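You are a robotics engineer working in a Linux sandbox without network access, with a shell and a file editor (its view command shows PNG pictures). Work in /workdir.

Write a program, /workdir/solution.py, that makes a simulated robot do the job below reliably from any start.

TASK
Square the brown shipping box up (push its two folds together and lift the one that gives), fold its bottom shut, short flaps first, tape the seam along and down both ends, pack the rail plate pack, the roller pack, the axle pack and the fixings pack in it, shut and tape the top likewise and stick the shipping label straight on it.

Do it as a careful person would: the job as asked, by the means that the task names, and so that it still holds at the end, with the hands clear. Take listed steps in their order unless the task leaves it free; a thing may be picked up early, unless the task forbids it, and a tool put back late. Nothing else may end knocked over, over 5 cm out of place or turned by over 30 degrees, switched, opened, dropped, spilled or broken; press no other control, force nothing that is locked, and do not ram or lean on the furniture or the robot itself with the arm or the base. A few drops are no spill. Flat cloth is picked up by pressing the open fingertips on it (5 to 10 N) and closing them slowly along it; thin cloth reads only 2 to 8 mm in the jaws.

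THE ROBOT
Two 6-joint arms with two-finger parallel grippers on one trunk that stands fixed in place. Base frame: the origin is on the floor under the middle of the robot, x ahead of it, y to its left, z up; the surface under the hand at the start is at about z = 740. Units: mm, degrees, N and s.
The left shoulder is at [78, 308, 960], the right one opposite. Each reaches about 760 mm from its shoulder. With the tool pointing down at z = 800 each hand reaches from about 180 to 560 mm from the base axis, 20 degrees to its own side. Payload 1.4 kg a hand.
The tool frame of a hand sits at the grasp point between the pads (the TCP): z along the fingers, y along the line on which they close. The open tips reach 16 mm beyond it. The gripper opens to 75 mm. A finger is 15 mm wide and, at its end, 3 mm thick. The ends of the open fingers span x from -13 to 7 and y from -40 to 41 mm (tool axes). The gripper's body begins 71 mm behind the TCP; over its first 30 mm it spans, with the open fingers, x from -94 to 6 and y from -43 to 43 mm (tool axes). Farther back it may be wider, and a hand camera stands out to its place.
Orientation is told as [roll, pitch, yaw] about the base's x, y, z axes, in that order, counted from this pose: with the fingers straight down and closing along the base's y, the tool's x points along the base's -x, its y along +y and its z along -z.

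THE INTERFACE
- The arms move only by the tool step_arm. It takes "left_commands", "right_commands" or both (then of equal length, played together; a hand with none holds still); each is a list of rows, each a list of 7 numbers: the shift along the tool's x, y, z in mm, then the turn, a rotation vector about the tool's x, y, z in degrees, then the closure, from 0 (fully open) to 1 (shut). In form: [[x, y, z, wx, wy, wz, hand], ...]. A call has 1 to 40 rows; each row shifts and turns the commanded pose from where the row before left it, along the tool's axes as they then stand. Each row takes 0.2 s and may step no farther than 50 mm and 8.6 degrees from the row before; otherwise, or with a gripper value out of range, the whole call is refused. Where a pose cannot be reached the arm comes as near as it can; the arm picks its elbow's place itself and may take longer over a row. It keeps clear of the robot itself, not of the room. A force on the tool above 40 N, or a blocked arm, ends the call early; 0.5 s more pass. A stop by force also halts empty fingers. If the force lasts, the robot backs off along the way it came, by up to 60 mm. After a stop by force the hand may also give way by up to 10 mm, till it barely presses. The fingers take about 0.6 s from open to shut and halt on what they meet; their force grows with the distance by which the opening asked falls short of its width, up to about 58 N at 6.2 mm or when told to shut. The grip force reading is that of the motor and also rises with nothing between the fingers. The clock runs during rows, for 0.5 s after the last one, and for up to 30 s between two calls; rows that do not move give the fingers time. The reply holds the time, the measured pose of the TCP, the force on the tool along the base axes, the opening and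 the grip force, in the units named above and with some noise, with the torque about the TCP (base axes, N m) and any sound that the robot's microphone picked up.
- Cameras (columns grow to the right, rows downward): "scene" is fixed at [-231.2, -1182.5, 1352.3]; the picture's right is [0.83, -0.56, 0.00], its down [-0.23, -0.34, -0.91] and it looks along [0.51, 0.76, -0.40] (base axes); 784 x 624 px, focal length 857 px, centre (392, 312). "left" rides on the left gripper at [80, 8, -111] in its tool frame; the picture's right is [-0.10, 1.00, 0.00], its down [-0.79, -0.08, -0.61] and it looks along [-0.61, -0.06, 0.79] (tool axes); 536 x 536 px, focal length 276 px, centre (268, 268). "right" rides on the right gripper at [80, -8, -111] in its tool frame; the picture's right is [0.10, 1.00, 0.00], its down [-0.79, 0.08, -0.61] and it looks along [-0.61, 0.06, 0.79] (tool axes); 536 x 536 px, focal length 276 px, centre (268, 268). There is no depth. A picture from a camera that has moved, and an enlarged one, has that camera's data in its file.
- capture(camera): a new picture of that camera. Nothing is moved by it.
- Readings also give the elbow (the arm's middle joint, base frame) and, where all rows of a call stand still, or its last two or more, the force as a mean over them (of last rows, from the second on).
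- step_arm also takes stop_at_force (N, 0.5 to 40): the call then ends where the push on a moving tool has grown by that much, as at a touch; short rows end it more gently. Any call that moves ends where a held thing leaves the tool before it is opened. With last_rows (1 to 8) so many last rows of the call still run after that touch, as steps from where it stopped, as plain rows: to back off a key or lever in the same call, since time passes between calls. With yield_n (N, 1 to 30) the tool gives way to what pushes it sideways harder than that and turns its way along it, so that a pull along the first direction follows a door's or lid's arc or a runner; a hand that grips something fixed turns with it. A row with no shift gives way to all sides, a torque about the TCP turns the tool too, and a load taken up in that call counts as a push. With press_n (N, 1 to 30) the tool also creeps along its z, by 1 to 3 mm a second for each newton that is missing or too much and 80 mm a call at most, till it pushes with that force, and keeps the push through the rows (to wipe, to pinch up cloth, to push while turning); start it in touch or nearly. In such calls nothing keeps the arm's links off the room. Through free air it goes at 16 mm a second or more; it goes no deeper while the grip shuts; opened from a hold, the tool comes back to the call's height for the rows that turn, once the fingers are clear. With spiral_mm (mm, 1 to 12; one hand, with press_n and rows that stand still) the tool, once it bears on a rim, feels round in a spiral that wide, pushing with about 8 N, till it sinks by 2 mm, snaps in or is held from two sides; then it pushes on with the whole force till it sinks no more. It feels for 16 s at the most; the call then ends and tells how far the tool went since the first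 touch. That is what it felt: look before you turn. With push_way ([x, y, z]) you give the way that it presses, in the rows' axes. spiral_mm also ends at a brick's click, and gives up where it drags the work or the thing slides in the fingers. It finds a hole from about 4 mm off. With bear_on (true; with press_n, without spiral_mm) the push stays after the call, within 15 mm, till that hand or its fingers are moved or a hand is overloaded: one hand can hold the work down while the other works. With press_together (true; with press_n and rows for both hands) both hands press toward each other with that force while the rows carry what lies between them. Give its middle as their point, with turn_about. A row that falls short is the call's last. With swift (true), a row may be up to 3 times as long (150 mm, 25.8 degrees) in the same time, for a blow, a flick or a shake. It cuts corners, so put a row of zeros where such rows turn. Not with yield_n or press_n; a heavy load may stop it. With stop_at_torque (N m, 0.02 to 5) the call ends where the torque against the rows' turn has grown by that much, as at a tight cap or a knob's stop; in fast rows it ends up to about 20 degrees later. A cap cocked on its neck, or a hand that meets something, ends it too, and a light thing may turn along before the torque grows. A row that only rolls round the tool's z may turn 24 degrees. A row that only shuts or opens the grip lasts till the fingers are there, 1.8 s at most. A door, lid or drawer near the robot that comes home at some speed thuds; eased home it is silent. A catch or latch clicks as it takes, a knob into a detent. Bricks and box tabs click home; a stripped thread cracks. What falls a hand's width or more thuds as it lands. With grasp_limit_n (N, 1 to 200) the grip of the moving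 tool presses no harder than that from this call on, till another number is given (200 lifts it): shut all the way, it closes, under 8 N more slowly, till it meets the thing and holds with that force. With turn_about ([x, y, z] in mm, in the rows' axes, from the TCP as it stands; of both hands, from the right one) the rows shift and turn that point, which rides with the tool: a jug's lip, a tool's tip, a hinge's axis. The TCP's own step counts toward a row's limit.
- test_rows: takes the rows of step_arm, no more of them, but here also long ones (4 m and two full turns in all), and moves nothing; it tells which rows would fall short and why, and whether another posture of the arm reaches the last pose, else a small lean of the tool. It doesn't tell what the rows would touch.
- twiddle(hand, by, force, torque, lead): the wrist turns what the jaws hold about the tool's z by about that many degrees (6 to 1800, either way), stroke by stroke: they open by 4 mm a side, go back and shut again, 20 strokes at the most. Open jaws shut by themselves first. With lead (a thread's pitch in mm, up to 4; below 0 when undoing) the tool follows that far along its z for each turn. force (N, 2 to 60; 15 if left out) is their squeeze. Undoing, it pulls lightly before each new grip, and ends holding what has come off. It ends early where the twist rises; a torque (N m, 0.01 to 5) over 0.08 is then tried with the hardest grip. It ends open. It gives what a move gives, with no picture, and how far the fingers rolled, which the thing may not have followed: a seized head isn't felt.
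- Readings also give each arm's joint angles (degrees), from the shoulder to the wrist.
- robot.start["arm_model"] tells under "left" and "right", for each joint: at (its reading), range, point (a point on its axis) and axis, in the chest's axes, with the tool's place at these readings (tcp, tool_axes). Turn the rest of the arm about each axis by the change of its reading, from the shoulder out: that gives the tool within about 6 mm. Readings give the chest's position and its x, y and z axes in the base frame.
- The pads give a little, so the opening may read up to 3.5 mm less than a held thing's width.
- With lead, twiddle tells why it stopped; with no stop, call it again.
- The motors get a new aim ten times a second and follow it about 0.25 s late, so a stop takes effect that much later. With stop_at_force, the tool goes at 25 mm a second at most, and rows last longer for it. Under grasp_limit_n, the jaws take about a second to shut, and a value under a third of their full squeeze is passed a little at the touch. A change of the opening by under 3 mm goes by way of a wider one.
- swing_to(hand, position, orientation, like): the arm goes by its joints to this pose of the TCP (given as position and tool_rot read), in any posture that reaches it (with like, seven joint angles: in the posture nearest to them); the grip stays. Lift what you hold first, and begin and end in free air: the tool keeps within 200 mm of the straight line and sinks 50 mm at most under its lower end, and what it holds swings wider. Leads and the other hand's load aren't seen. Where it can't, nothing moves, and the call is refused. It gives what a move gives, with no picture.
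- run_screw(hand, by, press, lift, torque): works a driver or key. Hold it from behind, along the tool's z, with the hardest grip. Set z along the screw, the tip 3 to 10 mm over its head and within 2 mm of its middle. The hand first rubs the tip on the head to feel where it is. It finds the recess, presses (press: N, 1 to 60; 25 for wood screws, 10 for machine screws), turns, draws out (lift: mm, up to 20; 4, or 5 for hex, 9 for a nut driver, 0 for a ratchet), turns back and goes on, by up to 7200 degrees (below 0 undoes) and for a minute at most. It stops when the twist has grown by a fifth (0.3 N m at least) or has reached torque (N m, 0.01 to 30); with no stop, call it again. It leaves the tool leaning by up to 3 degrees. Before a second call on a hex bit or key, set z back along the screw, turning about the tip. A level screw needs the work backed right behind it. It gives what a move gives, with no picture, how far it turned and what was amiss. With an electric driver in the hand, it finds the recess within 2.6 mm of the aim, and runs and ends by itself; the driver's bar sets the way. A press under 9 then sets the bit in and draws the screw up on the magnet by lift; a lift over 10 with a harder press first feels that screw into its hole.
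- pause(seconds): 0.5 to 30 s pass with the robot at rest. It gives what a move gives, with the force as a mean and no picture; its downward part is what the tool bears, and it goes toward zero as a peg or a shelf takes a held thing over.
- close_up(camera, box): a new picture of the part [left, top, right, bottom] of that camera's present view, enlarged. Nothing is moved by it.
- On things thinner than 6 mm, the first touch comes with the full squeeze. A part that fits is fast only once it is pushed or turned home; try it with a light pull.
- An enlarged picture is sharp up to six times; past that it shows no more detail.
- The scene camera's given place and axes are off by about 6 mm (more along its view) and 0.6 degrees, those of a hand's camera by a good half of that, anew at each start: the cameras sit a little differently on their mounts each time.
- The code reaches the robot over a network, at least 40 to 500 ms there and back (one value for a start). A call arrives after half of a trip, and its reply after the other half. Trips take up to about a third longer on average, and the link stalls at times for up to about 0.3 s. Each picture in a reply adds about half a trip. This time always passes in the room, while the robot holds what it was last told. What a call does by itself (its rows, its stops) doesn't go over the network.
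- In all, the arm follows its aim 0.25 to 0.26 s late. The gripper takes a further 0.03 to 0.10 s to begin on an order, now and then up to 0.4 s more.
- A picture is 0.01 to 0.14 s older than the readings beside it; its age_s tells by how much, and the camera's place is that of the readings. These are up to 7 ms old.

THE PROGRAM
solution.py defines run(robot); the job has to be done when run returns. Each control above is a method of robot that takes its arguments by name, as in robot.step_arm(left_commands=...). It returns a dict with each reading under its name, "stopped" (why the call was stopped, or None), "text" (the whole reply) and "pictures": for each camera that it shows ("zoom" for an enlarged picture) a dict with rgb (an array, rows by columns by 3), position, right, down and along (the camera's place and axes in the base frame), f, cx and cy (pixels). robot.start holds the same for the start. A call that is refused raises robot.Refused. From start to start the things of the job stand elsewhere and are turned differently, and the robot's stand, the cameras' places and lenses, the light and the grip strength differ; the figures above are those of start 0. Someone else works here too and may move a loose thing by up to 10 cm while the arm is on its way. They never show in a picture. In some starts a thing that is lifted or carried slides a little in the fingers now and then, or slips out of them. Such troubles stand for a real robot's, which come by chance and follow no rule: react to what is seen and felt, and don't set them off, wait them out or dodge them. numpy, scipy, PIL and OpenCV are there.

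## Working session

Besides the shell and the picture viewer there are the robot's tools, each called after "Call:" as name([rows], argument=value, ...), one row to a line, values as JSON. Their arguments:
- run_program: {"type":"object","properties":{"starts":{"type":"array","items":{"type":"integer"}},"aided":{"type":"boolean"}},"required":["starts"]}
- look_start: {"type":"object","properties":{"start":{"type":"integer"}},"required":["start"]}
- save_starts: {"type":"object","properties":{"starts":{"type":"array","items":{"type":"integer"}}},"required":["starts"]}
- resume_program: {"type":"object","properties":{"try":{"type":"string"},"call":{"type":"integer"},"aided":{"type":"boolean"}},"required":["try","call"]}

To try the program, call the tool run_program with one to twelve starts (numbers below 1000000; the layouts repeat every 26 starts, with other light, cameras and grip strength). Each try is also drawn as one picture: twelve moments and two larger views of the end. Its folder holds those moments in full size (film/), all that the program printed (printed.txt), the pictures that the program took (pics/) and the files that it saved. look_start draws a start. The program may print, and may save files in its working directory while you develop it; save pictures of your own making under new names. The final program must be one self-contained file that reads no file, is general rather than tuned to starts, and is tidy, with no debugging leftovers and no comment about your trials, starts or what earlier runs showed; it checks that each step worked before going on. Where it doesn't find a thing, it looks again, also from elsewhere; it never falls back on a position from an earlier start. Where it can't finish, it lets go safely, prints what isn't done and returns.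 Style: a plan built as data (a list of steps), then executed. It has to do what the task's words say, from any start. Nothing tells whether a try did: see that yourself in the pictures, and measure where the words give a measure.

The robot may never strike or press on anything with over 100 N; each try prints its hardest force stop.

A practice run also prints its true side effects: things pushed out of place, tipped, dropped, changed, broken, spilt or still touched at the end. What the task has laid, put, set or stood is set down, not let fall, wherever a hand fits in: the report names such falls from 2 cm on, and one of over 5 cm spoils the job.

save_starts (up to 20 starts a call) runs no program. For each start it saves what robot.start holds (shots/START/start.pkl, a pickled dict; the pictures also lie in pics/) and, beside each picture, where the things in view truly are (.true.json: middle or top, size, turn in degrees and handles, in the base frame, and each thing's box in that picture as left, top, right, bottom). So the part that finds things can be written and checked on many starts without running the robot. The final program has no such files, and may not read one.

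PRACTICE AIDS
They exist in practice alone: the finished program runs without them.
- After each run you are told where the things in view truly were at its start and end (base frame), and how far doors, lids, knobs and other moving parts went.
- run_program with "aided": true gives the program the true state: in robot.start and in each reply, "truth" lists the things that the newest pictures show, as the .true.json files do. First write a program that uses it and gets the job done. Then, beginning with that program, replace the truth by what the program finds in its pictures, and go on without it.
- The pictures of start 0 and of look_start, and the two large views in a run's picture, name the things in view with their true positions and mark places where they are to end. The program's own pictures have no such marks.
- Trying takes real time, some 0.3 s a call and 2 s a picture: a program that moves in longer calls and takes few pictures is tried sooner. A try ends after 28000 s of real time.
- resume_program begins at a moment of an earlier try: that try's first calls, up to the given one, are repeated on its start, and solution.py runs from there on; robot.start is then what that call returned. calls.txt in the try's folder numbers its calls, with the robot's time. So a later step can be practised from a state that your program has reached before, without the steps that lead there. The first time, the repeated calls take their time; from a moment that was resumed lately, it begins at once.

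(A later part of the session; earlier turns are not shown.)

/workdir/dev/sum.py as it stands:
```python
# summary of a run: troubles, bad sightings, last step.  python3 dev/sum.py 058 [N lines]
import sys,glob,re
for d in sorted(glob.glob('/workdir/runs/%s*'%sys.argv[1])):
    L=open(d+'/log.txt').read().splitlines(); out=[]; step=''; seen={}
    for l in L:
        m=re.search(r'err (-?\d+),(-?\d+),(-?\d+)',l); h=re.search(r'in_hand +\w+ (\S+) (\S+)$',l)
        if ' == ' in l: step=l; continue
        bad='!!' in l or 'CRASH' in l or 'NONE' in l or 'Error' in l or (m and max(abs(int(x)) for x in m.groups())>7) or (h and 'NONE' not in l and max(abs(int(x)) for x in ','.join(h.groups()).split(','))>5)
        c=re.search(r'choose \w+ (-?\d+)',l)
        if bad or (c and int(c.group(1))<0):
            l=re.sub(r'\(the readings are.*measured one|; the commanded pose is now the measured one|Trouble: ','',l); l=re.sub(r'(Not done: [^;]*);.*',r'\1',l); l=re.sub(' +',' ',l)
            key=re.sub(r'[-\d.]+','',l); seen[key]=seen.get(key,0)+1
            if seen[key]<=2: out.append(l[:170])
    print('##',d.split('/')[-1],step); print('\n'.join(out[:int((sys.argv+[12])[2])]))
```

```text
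truly, parts that move: brown shipping box left bottom flap turns from 90 (shut) to 0 (open) degrees: 0 at the start, 0 to 154.6 on the way, 89.7 at the end; brown shipping box front bottom flap turns from 90 (shut) to 0 (open) degrees: 0 at the start, -1.5 to 90.4 on the way, 90 at the end; brown shipping box left wall turns from 90 (shut) to 0 (open) degrees: 2 at the start, 2 to 133.4 on the way, 87.8 at the end; brown shipping box back bottom flap turns from 90 (shut) to 0 (open) degrees: 0 at the start, -1.5 to 90.4 on the way, 90 at the end; brown shipping box back wall turns from 90 (shut) to 0 (open) degrees: 178 at the start, 46.6 to 178 on the way, 92.2 at the end; brown shipping box left top flap turns from 90 (shut) to 0 (open) degrees: 0 at the start, 0 to 150.8 on the way, 91.6 at the end; brown shipping box front top flap turns from 90 (shut) to 0 (open) degrees: 0 at the start, -2 to 90.3 on the way, 90.2 at the end; brown shipping box right bottom flap turns from 90 (shut) to 0 (open) degrees: -0 at the start, -0 to 152.5 on the way, 89.7 at the end

start 62: the program ran to its end; ended at 1382 s after 631 calls; force stops 0; side effects: none; picture: runs/066_start62/film.png
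truly, at the start (base frame, mm): brown shipping box middle [447.0, -71.0, 742.0], turned -100.0 degrees; rail plate pack middle [502.0, 234.0, 754.0], turned -9.0 degrees; brown shipping box inside top [403.0, -64.0, 828.0], turned -100.0 degrees; roller pack middle [292.0, 145.0, 755.0], turned 153.0 degrees; axle pack middle [253.0, 15.0, 751.0], turned -91.0 degrees; fixings pack middle [340.0, 296.0, 757.0], turned -12.0 degrees; shipping label middle [570.0, 120.0, 815.0], turned -90.0 degrees; brown shipping box front bottom flap middle [355.0, -55.0, 742.0], turned to 0.0 degrees (shut 90.0, open 0.0); brown shipping box left bottom flap middle [365.0, -21.0, 749.0], turned to 0.0 degrees (shut 90.0, open 0.0); brown shipping box back bottom flap middle [326.0, -223.0, 752.0], turned to 0.0 degrees (shut 90.0, open 0.0); brown shipping box left wall middle [453.0, -36.0, 749.0], turned to 2.0 degrees (shut 90.0, open 0.0); brown shipping box right bottom flap middle [324.0, -258.0, 745.0], turned to -0.0 degrees (shut 90.0, open 0.0); brown shipping box back wall middle [419.0, -239.0, 752.0], turned to 178.0 degrees (shut 90.0, open 0.0); brown shipping box right wall middle [413.0, -273.0, 745.0], turned to 2.0 degrees (shut 90.0, open 0.0); brown shipping box left top flap middle [542.0, -51.0, 749.0], turned to 0.0 degrees (shut 90.0, open 0.0); brown shipping box front top flap middle [540.0, -87.0, 742.0], turned to 0.0 degrees (shut 90.0, open 0.0)
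truly, at the end (base frame, mm): brown shipping box middle [447.0, -97.0, 792.0], turned -59.0 degrees; shipping label middle [330.0, -165.0, 845.0], turned -149.0 degrees; brown shipping box right top flap middle [414.0, -213.0, 839.0], turned to 89.9 degrees (shut 90.0, open 0.0); brown shipping box back top flap middle [339.0, -170.0, 843.0], turned to 90.2 degrees (shut 90.0, open 0.0); red tape gun middle [426.0, -537.0, 769.0], turned 11.0 degrees; brown shipping box right wall middle [438.0, -249.0, 792.0], turned to 87.7 degrees (shut 90.0, open 0.0); brown shipping box back wall middle [302.0, -193.0, 792.0], turned to 92.3 degrees (shut 90.0, open 0.0); brown shipping box front top flap middle [410.0, -119.0, 843.0], turned to 90.2 degrees (shut 90.0, open 0.0); brown shipping box left top flap middle [335.0, -77.0, 836.0], turned to 94.0 degrees (shut 90.0, open 0.0); brown shipping box left wall middle [311.0, -41.0, 792.0], turned to 87.7 degrees (shut 90.0, open 0.0); label feeder middle [596.0, 120.0, 777.0], turned -90.0 degrees; brown shipping box back bottom flap middle [339.0, -170.0, 742.0], turned to 90.0 degrees (shut 90.0, open 0.0)
truly, parts that move: brown shipping box front bottom flap turns from 90 (shut) to 0 (open) degrees: 0 at the start, -1.5 to 90.3 on the way, 90 at the end; brown shipping box left bottom flap turns from 90 (shut) to 0 (open) degrees: 0 at the start, 0 to 152.2 on the way, 89.7 at the end; brown shipping box back bottom flap turns from 90 (shut) to 0 (open) degrees: 0 at the start, -1.5 to 90.3 on the way, 90 at the end; brown shipping box left wall turns from 90 (shut) to 0 (open) degrees: 2 at the start, 2 to 134.5 on the way, 87.7 at the end; brown shipping box right bottom flap turns from 90 (shut) to 0 (open)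 degrees: -0 at the start, -0 to 151.5 on the way, 89.7 at the end; brown shipping box back wall turns from 90 (shut) to 0 (open) degrees: 178 at the start, 45.5 to 178 on the way, 92.3 at the end; brown shipping box right wall turns from 90 (shut) to 0 (open) degrees: 2 at the start, 2 to 134.5 on the way, 87.7 at the end; brown shipping box left top flap turns from 90 (shut) to 0 (open) degrees: 0 at the start, 0 to 154.4 on the way, 94 at the end

start 63: the program ran to its end; ended at 877 s after 386 calls; force stops 0; side effects: none; picture: runs/066_start63/film.png
truly, at the start (base frame, mm): brown shipping box middle [517.0, -124.0, 742.0], turned -94.0 degrees; rail plate pack middle [622.0, 241.0, 754.0], turned 12.0 degrees; brown shipping box inside top [472.0, -122.0, 828.0], turned -94.0 degrees; roller pack middle [427.0, 121.0, 755.0], turned -127.0 degrees; axle pack middle [571.0, 65.0, 751.0], turned 122.0 degrees; fixings pack middle [465.0, 229.0, 757.0], turned 130.0 degrees; shipping label middle [728.0, 0.0, 815.0], turned -64.0 degrees; brown shipping box left bottom flap middle [429.0, -84.0, 749.0], turned to 0.0 degrees (shut 90.0, open 0.0); brown shipping box front bottom flap middle [423.0, -119.0, 742.0], turned to 0.0 degrees (shut 90.0, open 0.0); brown shipping box back bottom flap middle [413.0, -288.0, 752.0], turned to 0.0 degrees (shut 90.0, open 0.0); brown shipping box left wall middle [519.0, -89.0, 749.0], turned to 2.0 degrees (shut 90.0, open 0.0); brown shipping box right bottom flap middle [414.0, -323.0, 745.0], turned to -0.0 degrees (shut 90.0, open 0.0); brown shipping box back wall middle [506.0, -294.0, 752.0], turned to 178.0 degrees (shut 90.0, open 0.0); brown shipping box right wall middle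 [504.0, -329.0, 745.0], turned to 2.0 degrees (shut 90.0, open 0.0); brown shipping box left top flap middle [609.0, -95.0, 749.0], turned to 0.0 degrees (shut 90.0, open 0.0); brown shipping box front top flap middle [610.0, -130.0, 742.0], turned to 0.0 degrees (shut 90.0, open 0.0)
truly, at the end (base frame, mm): brown shipping box middle [384.0, -209.0, 876.0], turned -54.0 degrees; rail plate pack middle [622.0, 241.0, 754.0], turned 12.0 degrees; axle pack middle [423.0, 304.0, 751.0], turned -179.0 degrees; fixings pack middle [465.0, 229.0, 757.0], turned 130.0 degrees; shipping label middle [728.0, 0.0, 815.0], turned -64.0 degrees; brown shipping box left wall middle [386.0, -62.0, 876.0], turned to 87.8 degrees (shut 90.0, open 0.0); brown shipping box right wall middle [527.0, -260.0, 876.0], turned to 87.8 degrees (shut 90.0, open 0.0); brown shipping box left bottom flap middle [409.0, -98.0, 921.0], turned to 92.4 degrees (shut 90.0, open 0.0); brown shipping box right bottom flap middle [503.0, -224.0, 923.0], turned to 89.8 degrees (shut 90.0, open 0.0); brown shipping box left top flap middle [386.0, -62.0, 786.0], turned to 1.1 degrees (shut 90.0, open 0.0); brown shipping box right top flap middle [527.0, -260.0, 786.0], turned to 0.0 degrees (shut 90.0, open 0.0); brown shipping box back bottom flap middle [501.0, -133.0, 953.0], turned to 52.9 degrees (shut 90.0, open 0.0); brown shipping box front bottom flap middle [387.0, -206.0, 970.0], turned to 4.9 degrees (shut 90.0, open 0.0); brown shipping box back wall middle [529.0, -113.0, 876.0], turned to 92.2 degrees (shut 90.0, open 0.0); brown shipping box front top flap middle [384.0, -209.0, 783.0], turned to 0.5 degrees (shut 90.0, open 0.0); red tape gun middle [648.0, -486.0, 769.0], turned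 25.0 degrees
truly, parts that move: brown shipping box left bottom flap turns from 90 (shut) to 0 (open) degrees: 0 at the start, 0 to 152.2 on the way, 92.4 at the end; brown shipping box front bottom flap turns from 90 (shut) to 0 (open) degrees: 0 at the start, 0 to 15.8 on the way, 4.9 at the end; brown shipping box back bottom flap turns from 90 (shut) to 0 (open) degrees: 0 at the start, 0 to 90.3 on the way, 52.9 at the end; brown shipping box left wall turns from 90 (shut) to 0 (open) degrees: 2 at the start, 2 to 134.2 on the way, 87.8 at the end; brown shipping box right bottom flap turns from 90 (shut) to 0 (open) degrees: -0 at the start, -0 to 149.8 on the way, 89.8 at the end; brown shipping box back wall turns from 90 (shut) to 0 (open) degrees: 178 at the start, 45.8 to 178 on the way, 92.2 at the end; brown shipping box right wall turns from 90 (shut) to 0 (open) degrees: 2 at the start, 2 to 134.2 on the way, 87.8 at the end; brown shipping box left top flap turns from 90 (shut) to 0 (open) degrees: 0 at the start, 0 to 1.3 on the way, 1.1 at the end

start 65: the program ran to its end; ended at 988 s after 525 calls; force stops 0; side effects: none; picture: runs/066_start65/film.png
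truly, at the start (base frame, mm): brown shipping box middle [482.0, -98.0, 742.0], turned -105.0 degrees; rail plate pack middle [492.0, 109.0, 754.0], turned -1.0 degrees; brown shipping box inside top [439.0, -86.0, 828.0], turned -105.0 degrees; roller pack middle [410.0, 210.0, 755.0], turned -82.0 degrees; axle pack middle [549.0, 333.0, 751.0], turned 0.0 degrees; fixings pack middle [445.0, 373.0, 757.0], turned 117.0 degrees; shipping label middle [688.0, 111.0, 815.0], turned -94.0 degrees; brown shipping box front bottom flap middle [391.0, -73.0, 742.0], turned to 0.0 degrees (shut 90.0, open 0.0); brown shipping box left bottom flap middle [404.0, -40.0, 749.0], turned to 0.0 degrees (shut 90.0, open 0.0); brown shipping box back bottom flap middle [347.0, -237.0, 752.0], turned to 0.0 degrees (shut 90.0, open 0.0); brown shipping box right bottom flap middle [341.0, -272.0, 745.0], turned to -0.0 degrees (shut 90.0, open 0.0); brown shipping box left wall middle [491.0, -64.0, 749.0], turned to 2.0 degrees (shut 90.0, open 0.0); brown shipping box back wall middle [437.0, -262.0, 752.0], turned to 178.0 degrees (shut 90.0, open 0.0); brown shipping box right wall middle [428.0, -296.0, 745.0], turned to 2.0 degrees (shut 90.0, open 0.0); brown shipping box front top flap middle [572.0, -122.0, 742.0], turned to 0.0 degrees (shut 90.0, open 0.0); brown shipping box left top flap middle [578.0, -88.0, 749.0], turned to 0.0 degrees (shut 90.0, open 0.0)
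truly, at the end (base frame, mm): brown shipping box middle [472.0, -100.0, 792.0], turned -60.0 degrees; shipping label middle [353.0, -164.0, 845.0], turned -150.0 degrees; brown shipping box right top flap middle [437.0, -215.0, 839.0], turned to 89.9 degrees (shut 90.0, open 0.0); brown shipping box back top flap middle [362.0, -171.0, 843.0], turned to 89.9 degrees (shut 90.0, open 0.0); brown shipping box right wall middle [460.0, -251.0, 792.0], turned to 87.8 degrees (shut 90.0, open 0.0); brown shipping box back wall middle [325.0, -192.0, 792.0], turned to 92.2 degrees (shut 90.0, open 0.0); brown shipping box front top flap middle [435.0, -121.0, 843.0], turned to 90.2 degrees (shut 90.0, open 0.0); brown shipping box left top flap middle [360.0, -77.0, 837.0], turned to 93.2 degrees (shut 90.0, open 0.0); brown shipping box left wall middle [337.0, -41.0, 792.0], turned to 87.8 degrees (shut 90.0, open 0.0)
truly, parts that move: brown shipping box front bottom flap turns from 90 (shut) to 0 (open) degrees: 0 at the start, -0.2 to 90.3 on the way, 90 at the end; brown shipping box left bottom flap turns from 90 (shut) to 0 (open) degrees: 0 at the start, 0 to 152.1 on the way, 89.7 at the end; brown shipping box back bottom flap turns from 90 (shut) to 0 (open) degrees: 0 at the start, -0.2 to 90.3 on the way, 90 at the end; brown shipping box right bottom flap turns from 90 (shut) to 0 (open) degrees: -0 at the start, -0 to 150.4 on the way, 89.7 at the end; brown shipping box left wall turns from 90 (shut) to 0 (open) degrees: 2 at the start, 2 to 135 on the way, 87.8 at the end; brown shipping box back wall turns from 90 (shut) to 0 (open) degrees: 178 at the start, 45 to 178 on the way, 92.2 at the end; brown shipping box right wall turns from 90 (shut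) to 0 (open) degrees: 2 at the start, 2 to 135 on the way, 87.8 at the end; brown shipping box front top flap turns from 90 (shut) to 0 (open) degrees: 0 at the start, -3.1 to 90.3 on the way, 90.2 at the end

start 66: the program ran to its end; ended at 1033 s after 543 calls; force stops 0; side effects: none; picture: runs/066_start66/film.png
truly, at the start (base frame, mm): rail plate pack middle [437.0, -3.0, 754.0], turned -173.0 degrees; brown shipping box inside top [450.0, -165.0, 828.0], turned -90.0 degrees; roller pack middle [385.0, 73.0, 755.0], turned -167.0 degrees; axle pack middle [592.0, 191.0, 751.0], turned -78.0 degrees; fixings pack middle [385.0, 225.0, 757.0], turned 149.0 degrees; shipping label middle [670.0, 70.0, 815.0], turned -90.0 degrees; brown shipping box front bottom flap middle [401.0, -165.0, 742.0], turned to 0.0 degrees (shut 90.0, open 0.0); brown shipping box left bottom flap middle [405.0, -130.0, 749.0], turned to 0.0 degrees (shut 90.0, open 0.0); brown shipping box back bottom flap middle [401.0, -335.0, 752.0], turned to 0.0 degrees (shut 90.0, open 0.0); brown shipping box left wall middle [495.0, -130.0, 749.0], turned to 2.0 degrees (shut 90.0, open 0.0); brown shipping box right bottom flap middle [405.0, -370.0, 745.0], turned to -0.0 degrees (shut 90.0, open 0.0); brown shipping box back wall middle [495.0, -335.0, 752.0], turned to 178.0 degrees (shut 90.0, open 0.0); brown shipping box right wall middle [495.0, -370.0, 745.0], turned to 2.0 degrees (shut 90.0, open 0.0); brown shipping box left top flap middle [585.0, -130.0, 749.0], turned to 0.0 degrees (shut 90.0, open 0.0); brown shipping box front top flap middle [589.0, -165.0, 742.0], turned to 0.0 degrees (shut 90.0, open 0.0); brown shipping box back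 top flap middle [589.0, -335.0, 752.0], turned to 0.0 degrees (shut 90.0, open 0.0)
truly, at the end (base frame, mm): brown shipping box middle [473.0, -104.0, 792.0], turned -60.0 degrees; shipping label middle [353.0, -167.0, 845.0], turned -151.0 degrees; brown shipping box right top flap middle [437.0, -219.0, 839.0], turned to 89.9 degrees (shut 90.0, open 0.0); brown shipping box back top flap middle [363.0, -174.0, 843.0], turned to 90.2 degrees (shut 90.0, open 0.0); brown shipping box right wall middle [460.0, -255.0, 792.0], turned to 87.7 degrees (shut 90.0, open 0.0); brown shipping box back wall middle [326.0, -196.0, 792.0], turned to 92.3 degrees (shut 90.0, open 0.0); brown shipping box front top flap middle [435.0, -125.0, 843.0], turned to 90.2 degrees (shut 90.0, open 0.0); red tape gun middle [518.0, -589.0, 769.0], turned 11.0 degrees; brown shipping box left top flap middle [361.0, -81.0, 836.0], turned to 93.6 degrees (shut 90.0, open 0.0); brown shipping box back bottom flap middle [363.0, -174.0, 742.0], turned to 90.0 degrees (shut 90.0, open 0.0); brown shipping box left wall middle [338.0, -44.0, 792.0], turned to 87.7 degrees (shut 90.0, open 0.0)
truly, parts that move: brown shipping box front bottom flap turns from 90 (shut) to 0 (open) degrees: 0 at the start, -2 to 90.4 on the way, 90 at the end; brown shipping box left bottom flap turns from 90 (shut) to 0 (open) degrees: 0 at the start, 0 to 153.8 on the way, 89.7 at the end; brown shipping box back bottom flap turns from 90 (shut) to 0 (open) degrees: 0 at the start, -1.7 to 90.3 on the way, 90 at the end; brown shipping box left wall turns from 90 (shut) to 0 (open) degrees: 2 at the start, 2 to 134.3 on the way, 87.7 at the end; brown shipping box right bottom flap turns from 90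 (shut) to 0 (open) degrees: -0 at the start, -0 to 151.8 on the way, 89.7 at the end; brown shipping box back wall turns from 90 (shut) to 0 (open) degrees: 178 at the start, 45.7 to 178 on the way, 92.3 at the end; brown shipping box right wall turns from 90 (shut) to 0 (open) degrees: 2 at the start, 2 to 134.3 on the way, 87.7 at the end; brown shipping box left top flap turns from 90 (shut) to 0 (open) degrees: 0 at the start, 0 to 153.9 on the way, 93.6 at the end

start 68: the program ran to its end; ended at 1000 s after 516 calls; force stops 0; side effects: none; picture: runs/066_start68/film.png
truly, at the start (base frame, mm): rail plate pack middle [424.0, -34.0, 754.0], turned -174.0 degrees; brown shipping box inside top [377.0, -229.0, 828.0], turned -76.0 degrees; roller pack middle [506.0, 88.0, 755.0], turned -36.0 degrees; axle pack middle [391.0, 187.0, 751.0], turned 179.0 degrees; fixings pack middle [651.0, 176.0, 757.0], turned 95.0 degrees; shipping label middle [669.0, -29.0, 815.0], turned -125.0 degrees; brown shipping box left bottom flap middle [324.0, -206.0, 749.0], turned to 0.0 degrees (shut 90.0, open 0.0); brown shipping box left wall middle [412.0, -185.0, 749.0], turned to 2.0 degrees (shut 90.0, open 0.0); brown shipping box front bottom flap middle [329.0, -241.0, 742.0], turned to 0.0 degrees (shut 90.0, open 0.0); brown shipping box left top flap middle [499.0, -163.0, 749.0], turned to 0.0 degrees (shut 90.0, open 0.0); brown shipping box front top flap middle [511.0, -196.0, 742.0], turned to 0.0 degrees (shut 90.0, open 0.0); brown shipping box back bottom flap middle [370.0, -406.0, 752.0], turned to 0.0 degrees (shut 90.0, open 0.0); brown shipping box back wall middle [461.0, -384.0, 752.0], turned to 178.0 degrees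 (shut 90.0, open 0.0); brown shipping box right bottom flap middle [382.0, -439.0, 745.0], turned to -0.0 degrees (shut 90.0, open 0.0); brown shipping box right wall middle [470.0, -418.0, 745.0], turned to 2.0 degrees (shut 90.0, open 0.0); brown shipping box back top flap middle [552.0, -361.0, 752.0], turned to 0.0 degrees (shut 90.0, open 0.0)
truly, at the end (base frame, mm): brown shipping box middle [486.0, -24.0, 792.0], turned -94.0 degrees; rail plate pack middle [428.0, -48.0, 761.0], turned 85.0 degrees; roller pack middle [373.0, -19.0, 762.0], turned -94.0 degrees; axle pack middle [373.0, -20.0, 788.0], turned 86.0 degrees; fixings pack middle [421.0, 355.0, 775.0], turned 46.0 degrees; shipping label middle [669.0, -29.0, 815.0], turned -125.0 degrees; brown shipping box left top flap middle [406.0, 100.0, 882.0], turned to -0.0 degrees (shut 90.0, open 0.0); brown shipping box left wall middle [406.0, 100.0, 792.0], turned to 87.7 degrees (shut 90.0, open 0.0); brown shipping box back top flap middle [313.0, -19.0, 886.0], turned to 1.1 degrees (shut 90.0, open 0.0); brown shipping box right top flap middle [391.0, -143.0, 882.0], turned to 0.1 degrees (shut 90.0, open 0.0); brown shipping box front top flap middle [485.0, -24.0, 886.0], turned to 0.7 degrees (shut 90.0, open 0.0); red tape gun middle [473.0, -494.0, 769.0], turned 40.0 degrees; brown shipping box left bottom flap middle [405.0, 57.0, 746.0], turned to 89.8 degrees (shut 90.0, open 0.0); brown shipping box back wall middle [312.0, -19.0, 792.0], turned to 92.3 degrees (shut 90.0, open 0.0); brown shipping box right wall middle [391.0, -143.0, 792.0], turned to 87.7 degrees (shut 90.0, open 0.0); brown shipping box back bottom flap middle [355.0, -22.0, 742.0], turned to 90.1 degrees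 (shut 90.0, open 0.0)
truly, parts that move: brown shipping box left bottom flap turns from 90 (shut) to 0 (open) degrees: 0 at the start, 0 to 152.9 on the way, 89.8 at the end; brown shipping box left wall turns from 90 (shut) to 0 (open) degrees: 2 at the start, 2 to 132.8 on the way, 87.7 at the end; brown shipping box front bottom flap turns from 90 (shut) to 0 (open) degrees: 0 at the start, -1.5 to 90.3 on the way, 90.1 at the end; brown shipping box left top flap turns from 90 (shut) to 0 (open) degrees: 0 at the start, 0 to 0 on the way, -0 at the end; brown shipping box front top flap turns from 90 (shut) to 0 (open) degrees: 0 at the start, -1.2 to 1.7 on the way, 0.7 at the end; brown shipping box back bottom flap turns from 90 (shut) to 0 (open) degrees: 0 at the start, -1.5 to 90.3 on the way, 90.1 at the end; brown shipping box back wall turns from 90 (shut) to 0 (open) degrees: 178 at the start, 47.2 to 178 on the way, 92.3 at the end; brown shipping box right bottom flap turns from 90 (shut) to 0 (open) degrees: -0 at the start, -0 to 152.4 on the way, 89.9 at the end

start 71: the program ran to its end; ended at 370 s after 167 calls; force stops 0; side effects: none; picture: runs/066_start71/film.png
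truly, at the start (base frame, mm): brown shipping box middle [495.0, -165.0, 742.0], turned -90.0 degrees; rail plate pack middle [466.0, 56.0, 754.0], turned -139.0 degrees; brown shipping box inside top [450.0, -165.0, 828.0], turned -90.0 degrees; roller pack middle [584.0, 218.0, 755.0], turned 150.0 degrees; axle pack middle [428.0, 258.0, 751.0], turned 18.0 degrees; fixings pack middle [353.0, 27.0, 757.0], turned -92.0 degrees; shipping label middle [670.0, 70.0, 815.0], turned -90.0 degrees; brown shipping box left bottom flap middle [405.0, -130.0, 749.0], turned to 0.0 degrees (shut 90.0, open 0.0); brown shipping box front bottom flap middle [401.0, -165.0, 742.0], turned to 0.0 degrees (shut 90.0, open 0.0); brown shipping box left wall middle [495.0, -130.0, 749.0], turned to 2.0 degrees (shut 90.0, open 0.0); brown shipping box back bottom flap middle [401.0, -335.0, 752.0], turned to 0.0 degrees (shut 90.0, open 0.0); brown shipping box right bottom flap middle [405.0, -370.0, 745.0], turned to -0.0 degrees (shut 90.0, open 0.0); brown shipping box back wall middle [495.0, -335.0, 752.0], turned to 178.0 degrees (shut 90.0, open 0.0); brown shipping box left top flap middle [585.0, -130.0, 749.0], turned to 0.0 degrees (shut 90.0, open 0.0); brown shipping box front top flap middle [589.0, -165.0, 742.0], turned to 0.0 degrees (shut 90.0, open 0.0); brown shipping box right wall middle [495.0, -370.0, 745.0], turned to 2.0 degrees (shut 90.0, open 0.0)
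truly, at the end (base frame, mm): brown shipping box middle [513.0, -121.0, 742.0], turned -82.0 degrees; rail plate pack middle [420.0, 377.0, 754.0], turned -168.0 degrees; brown shipping box inside top [469.0, -127.0, 829.0], turned -82.0 degrees; roller pack middle [584.0, 218.0, 755.0], turned 150.0 degrees; axle pack middle [428.0, 258.0, 751.0], turned 18.0 degrees; fixings pack middle [545.0, 391.0, 757.0], turned 11.0 degrees; shipping label middle [670.0, 70.0, 815.0], turned -90.0 degrees; brown shipping box right bottom flap middle [451.0, -336.0, 745.0], turned to -0.2 degrees (shut 90.0, open 0.0); brown shipping box back bottom flap middle [442.0, -302.0, 751.0], turned to 0.5 degrees (shut 90.0, open 0.0); brown shipping box right wall middle [540.0, -325.0, 745.0], turned to 2.0 degrees (shut 90.0, open 0.0); brown shipping box back wall middle [535.0, -290.0, 752.0], turned to 178.0 degrees (shut 90.0, open 0.0); red tape gun middle [519.0, -591.0, 769.0], turned 10.0 degrees
truly, parts that move: brown shipping box left bottom flap turns from 90 (shut) to 0 (open) degrees: 0 at the start, 0 to 0.3 on the way, 0.3 at the end; brown shipping box front bottom flap turns from 90 (shut) to 0 (open) degrees: 0 at the start, -0.1 to 0.3 on the way, 0.1 at the end; brown shipping box left wall turns from 90 (shut) to 0 (open) degrees: 2 at the start, 2 to 2.1 on the way, 2 at the end; brown shipping box back bottom flap turns from 90 (shut) to 0 (open) degrees: 0 at the start, 0 to 0.7 on the way, 0.5 at the end; brown shipping box right bottom flap turns from 90 (shut) to 0 (open) degrees: -0 at the start, -0.3 to -0 on the way, -0.2 at the end; brown shipping box back wall turns from 90 (shut) to 0 (open) degrees: 178 at the start, 177.9 to 178 on the way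, 178 at the end; brown shipping box left top flap turns from 90 (shut) to 0 (open) degrees: 0 at the start, 0 to 0.2 on the way, 0.1 at the end; brown shipping box front top flap turns from 90 (shut) to 0 (open) degrees: 0 at the start, 0 to 0.3 on the way, 0.2 at the end

start 74: the program ran to its end; ended at 1105 s after 508 calls; force stops 0; side effects: none; picture: runs/066_start74/film.png
truly, at the start (base frame, mm): rail plate pack middle [376.0, -24.0, 754.0], turned -6.0 degrees; brown shipping box inside top [400.0, -215.0, 828.0], turned -90.0 degrees; roller pack middle [578.0, 153.0, 755.0], turned -130.0 degrees; axle pack middle [437.0, 210.0, 751.0], turned -28.0 degrees; fixings pack middle [311.0, 151.0, 757.0], turned -132.0 degrees; shipping label middle [620.0, 20.0, 815.0], turned -90.0 degrees; brown shipping box front bottom flap middle [351.0, -215.0, 742.0], turned to 0.0 degrees (shut 90.0, open 0.0); brown shipping box back bottom flap middle [351.0, -385.0, 752.0], turned to 0.0 degrees (shut 90.0, open 0.0); brown shipping box left bottom flap middle [355.0, -180.0, 749.0], turned to 0.0 degrees (shut 90.0, open 0.0); brown shipping box back wall middle [445.0, -385.0, 752.0], turned to 178.0 degrees (shut 90.0, open 0.0); brown shipping box left wall middle [445.0, -180.0, 749.0], turned to 2.0 degrees (shut 90.0, open 0.0); brown shipping box right bottom flap middle [355.0, -420.0, 745.0], turned to -0.0 degrees (shut 90.0, open 0.0); brown shipping box right wall middle [445.0, -420.0, 745.0], turned to 2.0 degrees (shut 90.0, open 0.0); brown shipping box front top flap middle [539.0, -215.0, 742.0], turned to 0.0 degrees (shut 90.0, open 0.0); brown shipping box back top flap middle [539.0, -385.0, 752.0], turned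 to 0.0 degrees (shut 90.0, open 0.0); brown shipping box left top flap middle [535.0, -180.0, 749.0], turned to 0.0 degrees (shut 90.0, open 0.0)
truly, at the end (base frame, mm): brown shipping box middle [452.0, -98.0, 792.0], turned -59.0 degrees; shipping label middle [331.0, -159.0, 845.0], turned -150.0 degrees; brown shipping box right top flap middle [418.0, -213.0, 839.0], turned to 89.9 degrees (shut 90.0, open 0.0); brown shipping box back top flap middle [344.0, -170.0, 843.0], turned to 90.1 degrees (shut 90.0, open 0.0); brown shipping box right wall middle [442.0, -250.0, 792.0], turned to 87.7 degrees (shut 90.0, open 0.0); brown shipping box back wall middle [307.0, -192.0, 792.0], turned to 92.3 degrees (shut 90.0, open 0.0); brown shipping box front top flap middle [415.0, -120.0, 843.0], turned to 90.2 degrees (shut 90.0, open 0.0); red tape gun middle [472.0, -648.0, 769.0], turned 10.0 degrees; brown shipping box left top flap middle [340.0, -76.0, 836.0], turned to 94.1 degrees (shut 90.0, open 0.0); brown shipping box back bottom flap middle [344.0, -170.0, 742.0], turned to 90.0 degrees (shut 90.0, open 0.0); brown shipping box left wall middle [317.0, -40.0, 792.0], turned to 87.7 degrees (shut 90.0, open 0.0)
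truly, parts that move: brown shipping box front bottom flap turns from 90 (shut) to 0 (open) degrees: 0 at the start, -1.5 to 90.4 on the way, 90 at the end; brown shipping box back bottom flap turns from 90 (shut) to 0 (open) degrees: 0 at the start, -1.5 to 90.4 on the way, 90 at the end; brown shipping box left bottom flap turns from 90 (shut) to 0 (open) degrees: 0 at the start, 0 to 153.2 on the way, 89.7 at the end; brown shipping box back wall turns from 90 (shut) to 0 (open) degrees: 178 at the start, 46.6 to 178 on the way, 92.3 at the end; brown shipping box left wall turns from 90 (shut) to 0 (open) degrees: 2 at the start, 2 to 133.4 on the way, 87.7 at the end; brown shipping box right bottom flap turns from 90 (shut) to 0 (open) degrees: -0 at the start, -0 to 153.4 on the way, 89.7 at the end; brown shipping box right wall turns from 90 (shut) to 0 (open) degrees: 2 at the start, 2 to 133.4 on the way, 87.7 at the end; brown shipping box front top flap turns from 90 (shut) to 0 (open) degrees: 0 at the start, -2.6 to 90.4 on the way, 90.2 at the end

start 2: the program crashed; ended at 213 s after 104 calls; force stops 0; side effects: none; picture: runs/066_start2/film.png
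truly, at the start (base frame, mm): brown shipping box middle [428.0, -150.0, 742.0], turned -75.0 degrees; rail plate pack middle [421.0, 72.0, 754.0], turned 174.0 degrees; brown shipping box inside top [385.0, -162.0, 828.0], turned -75.0 degrees; roller pack middle [397.0, 161.0, 755.0], turned 19.0 degrees; axle pack middle [502.0, 164.0, 751.0], turned 88.0 degrees; fixings pack middle [419.0, 299.0, 757.0], turned 63.0 degrees; shipping label middle [655.0, 160.0, 815.0], turned -70.0 degrees; brown shipping box left bottom flap middle [332.0, -140.0, 749.0], turned to 0.0 degrees (shut 90.0, open 0.0); brown shipping box front bottom flap middle [338.0, -175.0, 742.0], turned to 0.0 degrees (shut 90.0, open 0.0); brown shipping box left wall middle [419.0, -116.0, 749.0], turned to 2.0 degrees (shut 90.0, open 0.0); brown shipping box left top flap middle [506.0, -93.0, 749.0], turned to 0.0 degrees (shut 90.0, open 0.0); brown shipping box front top flap middle [519.0, -126.0, 742.0], turned to 0.0 degrees (shut 90.0, open 0.0); brown shipping box back bottom flap middle [382.0, -339.0, 752.0], turned to 0.0 degrees (shut 90.0, open 0.0); brown shipping box back wall middle [473.0, -314.0, 752.0], turned to 178.0 degrees (shut 90.0, open 0.0); brown shipping box right bottom flap middle [395.0, -372.0, 745.0], turned to -0.0 degrees (shut 90.0, open 0.0); brown shipping box right wall middle [482.0, -348.0, 745.0], turned to 2.0 degrees (shut 90.0, open 0.0)
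truly, at the end (base frame, mm): brown shipping box middle [428.0, -150.0, 742.0], turned -75.0 degrees; rail plate pack middle [421.0, 72.0, 754.0], turned 174.0 degrees; brown shipping box inside top [385.0, -162.0, 828.0], turned -75.0 degrees; roller pack middle [397.0, 161.0, 755.0], turned 19.0 degrees; axle pack middle [502.0, 164.0, 751.0], turned 88.0 degrees; fixings pack middle [419.0, 299.0, 757.0], turned 63.0 degrees; shipping label middle [655.0, 160.0, 815.0], turned -70.0 degrees; red tape gun middle [502.0, -541.0, 769.0], turned 30.0 degrees; brown shipping box right bottom flap middle [395.0, -372.0, 745.0], turned to -0.0 degrees (shut 90.0, open 0.0); brown shipping box right wall middle [482.0, -348.0, 745.0], turned to 2.0 degrees (shut 90.0, open 0.0); brown shipping box back bottom flap middle [382.0, -339.0, 752.0], turned to 0.0 degrees (shut 90.0, open 0.0); brown shipping box back wall middle [473.0, -314.0, 752.0], turned to 178.0 degrees (shut 90.0, open 0.0); brown shipping box back top flap middle [563.0, -290.0, 752.0], turned to 0.0 degrees (shut 90.0, open 0.0); brown shipping box front bottom flap middle [338.0, -175.0, 742.0], turned to 0.0 degrees (shut 90.0, open 0.0)
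truly, parts that move: brown shipping box left bottom flap turns from 90 (shut) to 0 (open) degrees: 0 at the start, 0 to 0 on the way, 0 at the end; brown shipping box front bottom flap turns from 90 (shut) to 0 (open) degrees: 0 at the start, 0 to 0 on the way, 0 at the end; brown shipping box left wall turns from 90 (shut) to 0 (open) degrees: 2 at the start, 2 to 2 on the way, 2 at the end; brown shipping box left top flap turns from 90 (shut) to 0 (open) degrees: 0 at the start, 0 to 0 on the way, 0 at the end; brown shipping box front top flap turns from 90 (shut) to 0 (open) degrees: 0 at the start, 0 to 0 on the way, 0 at the end; brown shipping box back bottom flap turns from 90 (shut) to 0 (open) degrees: 0 at the start, 0 to 0 on the way, 0 at the end; brown shipping box back wall turns from 90 (shut) to 0 (open) degrees: 178 at the start, 178 to 178 on the way, 178 at the end; brown shipping box right bottom flap turns from 90 (shut) to 0 (open) degrees: -0 at the start, -0 to -0 on the way, -0 at the end
Traceback (most recent call last):
  File "solution.py", line 2643, in run
    job.manages(turn_gun_over); log('gun z',s.gun[2,2])
    ~~~~~~~~~~~^^^^^^^^^^^^^^^
  File "solution.py", line 2537, in _w
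    def _w(*a,**k): return f(old,*a,**k)
                           ~^^^^^^^^^^^^
  File "solution.py", line 2545, in _h
    try: return old(job,action,*a)
                ~~~^^^^^^^^^^^^^^^
  File "solution.py", line 2448, in manages
    action(self, *arguments)
    ~~~~~~^^^^^^^^^^^^^^^^^^
TypeError: turn_gun_over() missing 1 required positional argument: 'lane'

start 17: the program crashed; ended at 290 s after 137 calls; force stops 0; side effects: none; picture: runs/066_start17/film.png
truly, at the start (base frame, mm): brown shipping box middle [499.0, -127.0, 742.0], turned -83.0 degrees; rail plate pack middle [566.0, 79.0, 754.0], turned -166.0 degrees; brown shipping box inside top [454.0, -133.0, 828.0], turned -83.0 degrees; roller pack middle [503.0, 189.0, 755.0], turned -130.0 degrees; axle pack middle [515.0, 297.0, 751.0], turned -52.0 degrees; fixings pack middle [619.0, 277.0, 757.0], turned 107.0 degrees; shipping label middle [726.0, 42.0, 815.0], turned -83.0 degrees; brown shipping box left bottom flap middle [405.0, -103.0, 749.0], turned to 0.0 degrees (shut 90.0, open 0.0); brown shipping box front bottom flap middle [405.0, -138.0, 742.0], turned to 0.0 degrees (shut 90.0, open 0.0); brown shipping box left wall middle [494.0, -93.0, 749.0], turned to 2.0 degrees (shut 90.0, open 0.0); brown shipping box back bottom flap middle [425.0, -307.0, 752.0], turned to 0.0 degrees (shut 90.0, open 0.0); brown shipping box right bottom flap middle [433.0, -342.0, 745.0], turned to -0.0 degrees (shut 90.0, open 0.0); brown shipping box back wall middle [518.0, -296.0, 752.0], turned to 178.0 degrees (shut 90.0, open 0.0); brown shipping box left top flap middle [584.0, -82.0, 749.0], turned to 0.0 degrees (shut 90.0, open 0.0); brown shipping box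 front top flap middle [592.0, -116.0, 742.0], turned to 0.0 degrees (shut 90.0, open 0.0); brown shipping box right wall middle [523.0, -331.0, 745.0], turned to 2.0 degrees (shut 90.0, open 0.0)
truly, at the end (base frame, mm): brown shipping box middle [499.0, -127.0, 742.0], turned -83.0 degrees; rail plate pack middle [566.0, 79.0, 754.0], turned -166.0 degrees; brown shipping box inside top [454.0, -133.0, 828.0], turned -83.0 degrees; roller pack middle [503.0, 189.0, 755.0], turned -130.0 degrees; axle pack middle [515.0, 297.0, 751.0], turned -52.0 degrees; fixings pack middle [619.0, 277.0, 757.0], turned 107.0 degrees; shipping label middle [726.0, 42.0, 815.0], turned -83.0 degrees; brown shipping box right bottom flap middle [433.0, -342.0, 745.0], turned to -0.0 degrees (shut 90.0, open 0.0); brown shipping box back bottom flap middle [425.0, -307.0, 752.0], turned to 0.0 degrees (shut 90.0, open 0.0); brown shipping box right wall middle [523.0, -331.0, 745.0], turned to 2.0 degrees (shut 90.0, open 0.0); brown shipping box back wall middle [518.0, -296.0, 752.0], turned to 178.0 degrees (shut 90.0, open 0.0); red tape gun middle [569.0, -604.0, 789.0], turned 45.0 degrees
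truly, parts that move: brown shipping box left bottom flap turns from 90 (shut) to 0 (open) degrees: 0 at the start, 0 to 0 on the way, 0 at the end; brown shipping box front bottom flap turns from 90 (shut) to 0 (open) degrees: 0 at the start, 0 to 0 on the way, 0 at the end; brown shipping box left wall turns from 90 (shut) to 0 (open) degrees: 2 at the start, 2 to 2 on the way, 2 at the end; brown shipping box back bottom flap turns from 90 (shut) to 0 (open) degrees: 0 at the start, 0 to 0 on the way, 0 at the end; brown shipping box right bottom flap turns from 90 (shut) to 0 (open) degrees: -0 at the start, -0 to -0 on the way, -0 at the end; brown shipping box back wall turns from 90 (shut) to 0 (open) degrees: 178 at the start, 178 to 178 on the way, 178 at the end; brown shipping box left top flap turns from 90 (shut) to 0 (open) degrees: 0 at the start, 0 to 0 on the way, 0 at the end; brown shipping box front top flap turns from 90 (shut) to 0 (open) degrees: 0 at the start, 0 to 0 on the way, 0 at the end
Traceback (most recent call last):
  File "solution.py", line 2643, in run
    job.manages(turn_gun_over); log('gun z',s.gun[2,2])
    ~~~~~~~~~~~^^^^^^^^^^^^^^^
  File "solution.py", line 2537, in _w
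    def _w(*a,**k): return f(old,*a,**k)
                           ~^^^^^^^^^^^^
  File "solution.py", line 2545, in _h
    try: return old(job,action,*a)
                ~~~^^^^^^^^^^^^^^^
  File "solution.py", line 2448, in manages
    action(self, *arguments)
    ~~~~~~^^^^^^^^^^^^^^^^^^
TypeError: turn_gun_over() missing 1 required positional argument: 'lane'
```

```bash
cd /workdir && python3 dev/sum.py 066 12
```

```text
## 066_start17 281 == turn_gun_over (645)
145 gun 3 NONE q0.10/14.8 []
145 gun 3 736,-615,22 err 21,-17,-23 q0.33/2.5
155 gun 1 NONE q0.45/3.9 []
155 !! the tape gun is not to be seen @back>take_gun>slide_gun>grip_handle>expect_gun>see_gun>seek
165 gun 3 734,-609,23 err 20,-14,-22 q0.33/2.5
178 !! the tape gun is not to be seen @back>take_gun>slide_gun>grip_handle>expect_gun>see_gun>seek
281 CRASH Traceback (most recent call last):
TypeError: turn_gun_over() missing 1 required positional argument: 'lane'
## 066_start2 212 == turn_gun_over (496)
136 gun 2 NONE q0.00/3.0 []
157 gun 1 502,-777,-60 err 20,-11,4 q0.72/6.5
161 !! the tape gun is no longer where it was @back>take_gun>slide_gun>grip_handle>expect_gun
212 CRASH Traceback (most recent call last):
TypeError: turn_gun_over() missing 1 required positional argument: 'lane'
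## 066_start59 368 == see_pack fixings (747)
198 !! stopped in row 13 (right hand): the arm was blocked @square_box>squeeze>move
230 !! text left hand out of reach, approached as far as the arm can: row 2 (row 2: the arm would meet the robot's body; short by 11.0 mm and 2.0 degrees)
230 !! a pose was out of reach @square_box>squeeze>move
262 !! text left hand out of reach, approached as far as the arm can: row 2 (row 2: the arm would meet the robot's body; short by 8.0 mm and 1.0 degrees)
262 !! a pose was out of reach @square_box>squeeze>move
368 !! Not done: square the box up
## 066_start60 556 == look_again (999)
295 box 2 T0 412,-244,-82 s-4 0,0,0,0 err 8,4,-1 q0.95/3.7 W94 b0/0/0/0 t0/0/0/?
311 box 2 NONE q0.00/30.0 []
311 box 3 NONE q0.06/17.7 []
386 !! the box is not to be seen @turn_box>carry_box>see_box>seek
474 !! the box is not to be seen @look_again>see_box>seek
556 !! the box is not to be seen @look_again>see_box>seek
638 !! Not done: stand the box bottom up
## 066_start61 1336 == hands_clear (2311)
112 !! the rail plate pack is no longer where it was @clear_work_place>set_pack_aside>take_pack
245 !! the fold has not risen as it should @square_box>raise_to
553 in_hand gun -4,0,-2 0,26,0
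553 !! the tape gun has turned in the fingers @tape_seam>roll_tape_on>check_gun_in_hand
851 box 1 NONE q0.18/13.0 []
1029 box 2 T3 368,-147,-56 s0 90,90,0,0 err -9,2,3 q0.88/2.3 W87 b89/89/90/90 t91/83/0/?
1344 !! The box is packed, taped and labelled. 
## 066_start62 1375 == hands_clear (2321)
79 pack 15 fixi 344,294,-4 err 2,3,8 q0.44/5.6
136 pack 2 roll 365,418,21 err 9,-2,-1 q1.00/1.6
170 pack 2 axle 410,349,-172 err 8,-3,-1 q0.98/1.6
274 box 2 T1 359,-33,-89 s-2 0,0,0,0 err 1,-11,-1 q0.14/5.0 W85 b0/0/0/? t0/0/0/?
695 pack 2 roll 365,418,21 err 9,-2,-1 q1.00/1.5
735 pack 2 axle 500,343,8 err 8,-3,-1 q1.00/2.4
735 !! the axle pack is no longer where it was @put_in_box>take_pack
744 pack 3 NONE q0.11/15.0 ['fixings']
744 pack 3 NONE q0.11/15.0 ['fixings']
778 pack 9 fixi 342,253,-9 err -1,-38,3 q0.57/8.5
847 !! the fixings pack is no longer where it was @put_in_box>take_pack
903 !! the fixings pack is no longer where it was @put_in_box>take_pack
## 066_start63 848 == carry_box [[   0.5    0.8    0.   449. ]
110 !! the roller pack is no longer where it was @clear_work_place>set_pack_aside>take_pack
412 !! a long flap springs back too far @fold_long_flaps
491 !! the near flap does not fold @fold_long_flaps>push_long_flap
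570 !! the near flap does not fold @fold_long_flaps>push_long_flap
609 box 2 NONE q0.19/4.2 []
609 box 3 NONE q0.20/4.1 []
659 !! stopped in row 2 (left hand): the arm was blocked (hand on something outside) @fold_long_flaps>push_long_flap>move
840 !! a long flap springs back too far @fold_long_flaps
876 !! Not done: fold the bottom's long flaps
## 066_start65 982 == hands_clear (1934)
645 !! stopped in row 4 (left hand): the held thing left the tool @put_in_box>take_pack>move
871 !! text right hand out of reach, approached as far as the arm can: row 10 (row 10: the arm would meet the other arm; short by 12.0 mm and 2.0 degrees)
871 !! a pose was out of reach @tape_seam>roll_tape_on>move
872 !! text left hand out of reach, approached as far as the arm can: row 1 (row 1: the arm would meet the other arm; short by 18.0 mm and 3.0 degrees)
872 !! a pose was out of reach @let_go>move
988 !! The box is packed, taped and labelled. 
## 066_start66 1027 == hands_clear (1919)
236 box 2 NONE q0.26/3.2 []
236 box 3 T1 395,-45,-92 s-2 0,0,0,0 err 4,-24,-6 q0.19/3.0 W82 b0/0/0/0 t0/0/0/0
253 !! the box is no longer where it was @fold_short_flaps>expect_box
262 box 3 T1 396,-30,-86 s2 0,0,0,0 err 5,-10,0 q0.37/1.9 W82 b0/0/0/0 t0/0/0/0
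568 box 1 T2 382,-9,-91 s-2 0,0,0,0 err -12,10,1 q0.83/7.7 W87 b91/90/90/90 t0/0/?/0
1033 !! The box is packed, taped and labelled. 
## 066_start68 999 == see_gun (1748)
422 !! stopped in row 21 (right hand): the held thing left the tool @tape_seam>roll_tape_on>travel>move
839 !! stopped in row 6 (left hand): the held thing left the tool @put_in_box>travel>move
848 pack 3 NONE q0.32/2.7 ['fixings']
848 pack 3 NONE q0.47/3.4 ['fixings']
915 !! the fixings pack is not to be seen @see_pack>seek
928 lies fixi NONE q0.00/15.0
928 !! the fixings pack is not in the box @centre_in_box
942 lies fixi NONE q0.00/15.0
942 !! the fixings pack is not in the box @centre_in_box
999 !! Not done: see that the fixings pack lies right
## 066_start71 370 == see_pack fixings (790)
169 !! the fold has not risen as it should @square_box>raise_to
208 !! the fold has not risen as it should @square_box>raise_to
370 !! Not done: square the box up
## 066_start74 1096 == hands_clear (1946)
139 !! the roller pack is no longer where it was @clear_work_place>set_pack_aside>take_pack
282 box 2 T1 359,-28,-88 s0 0,0,0,0 err 1,-8,-1 q0.22/29.1 W84 b0/0/0/0 t0/0/?/?
1105 !! The box is packed, taped and labelled. 
```

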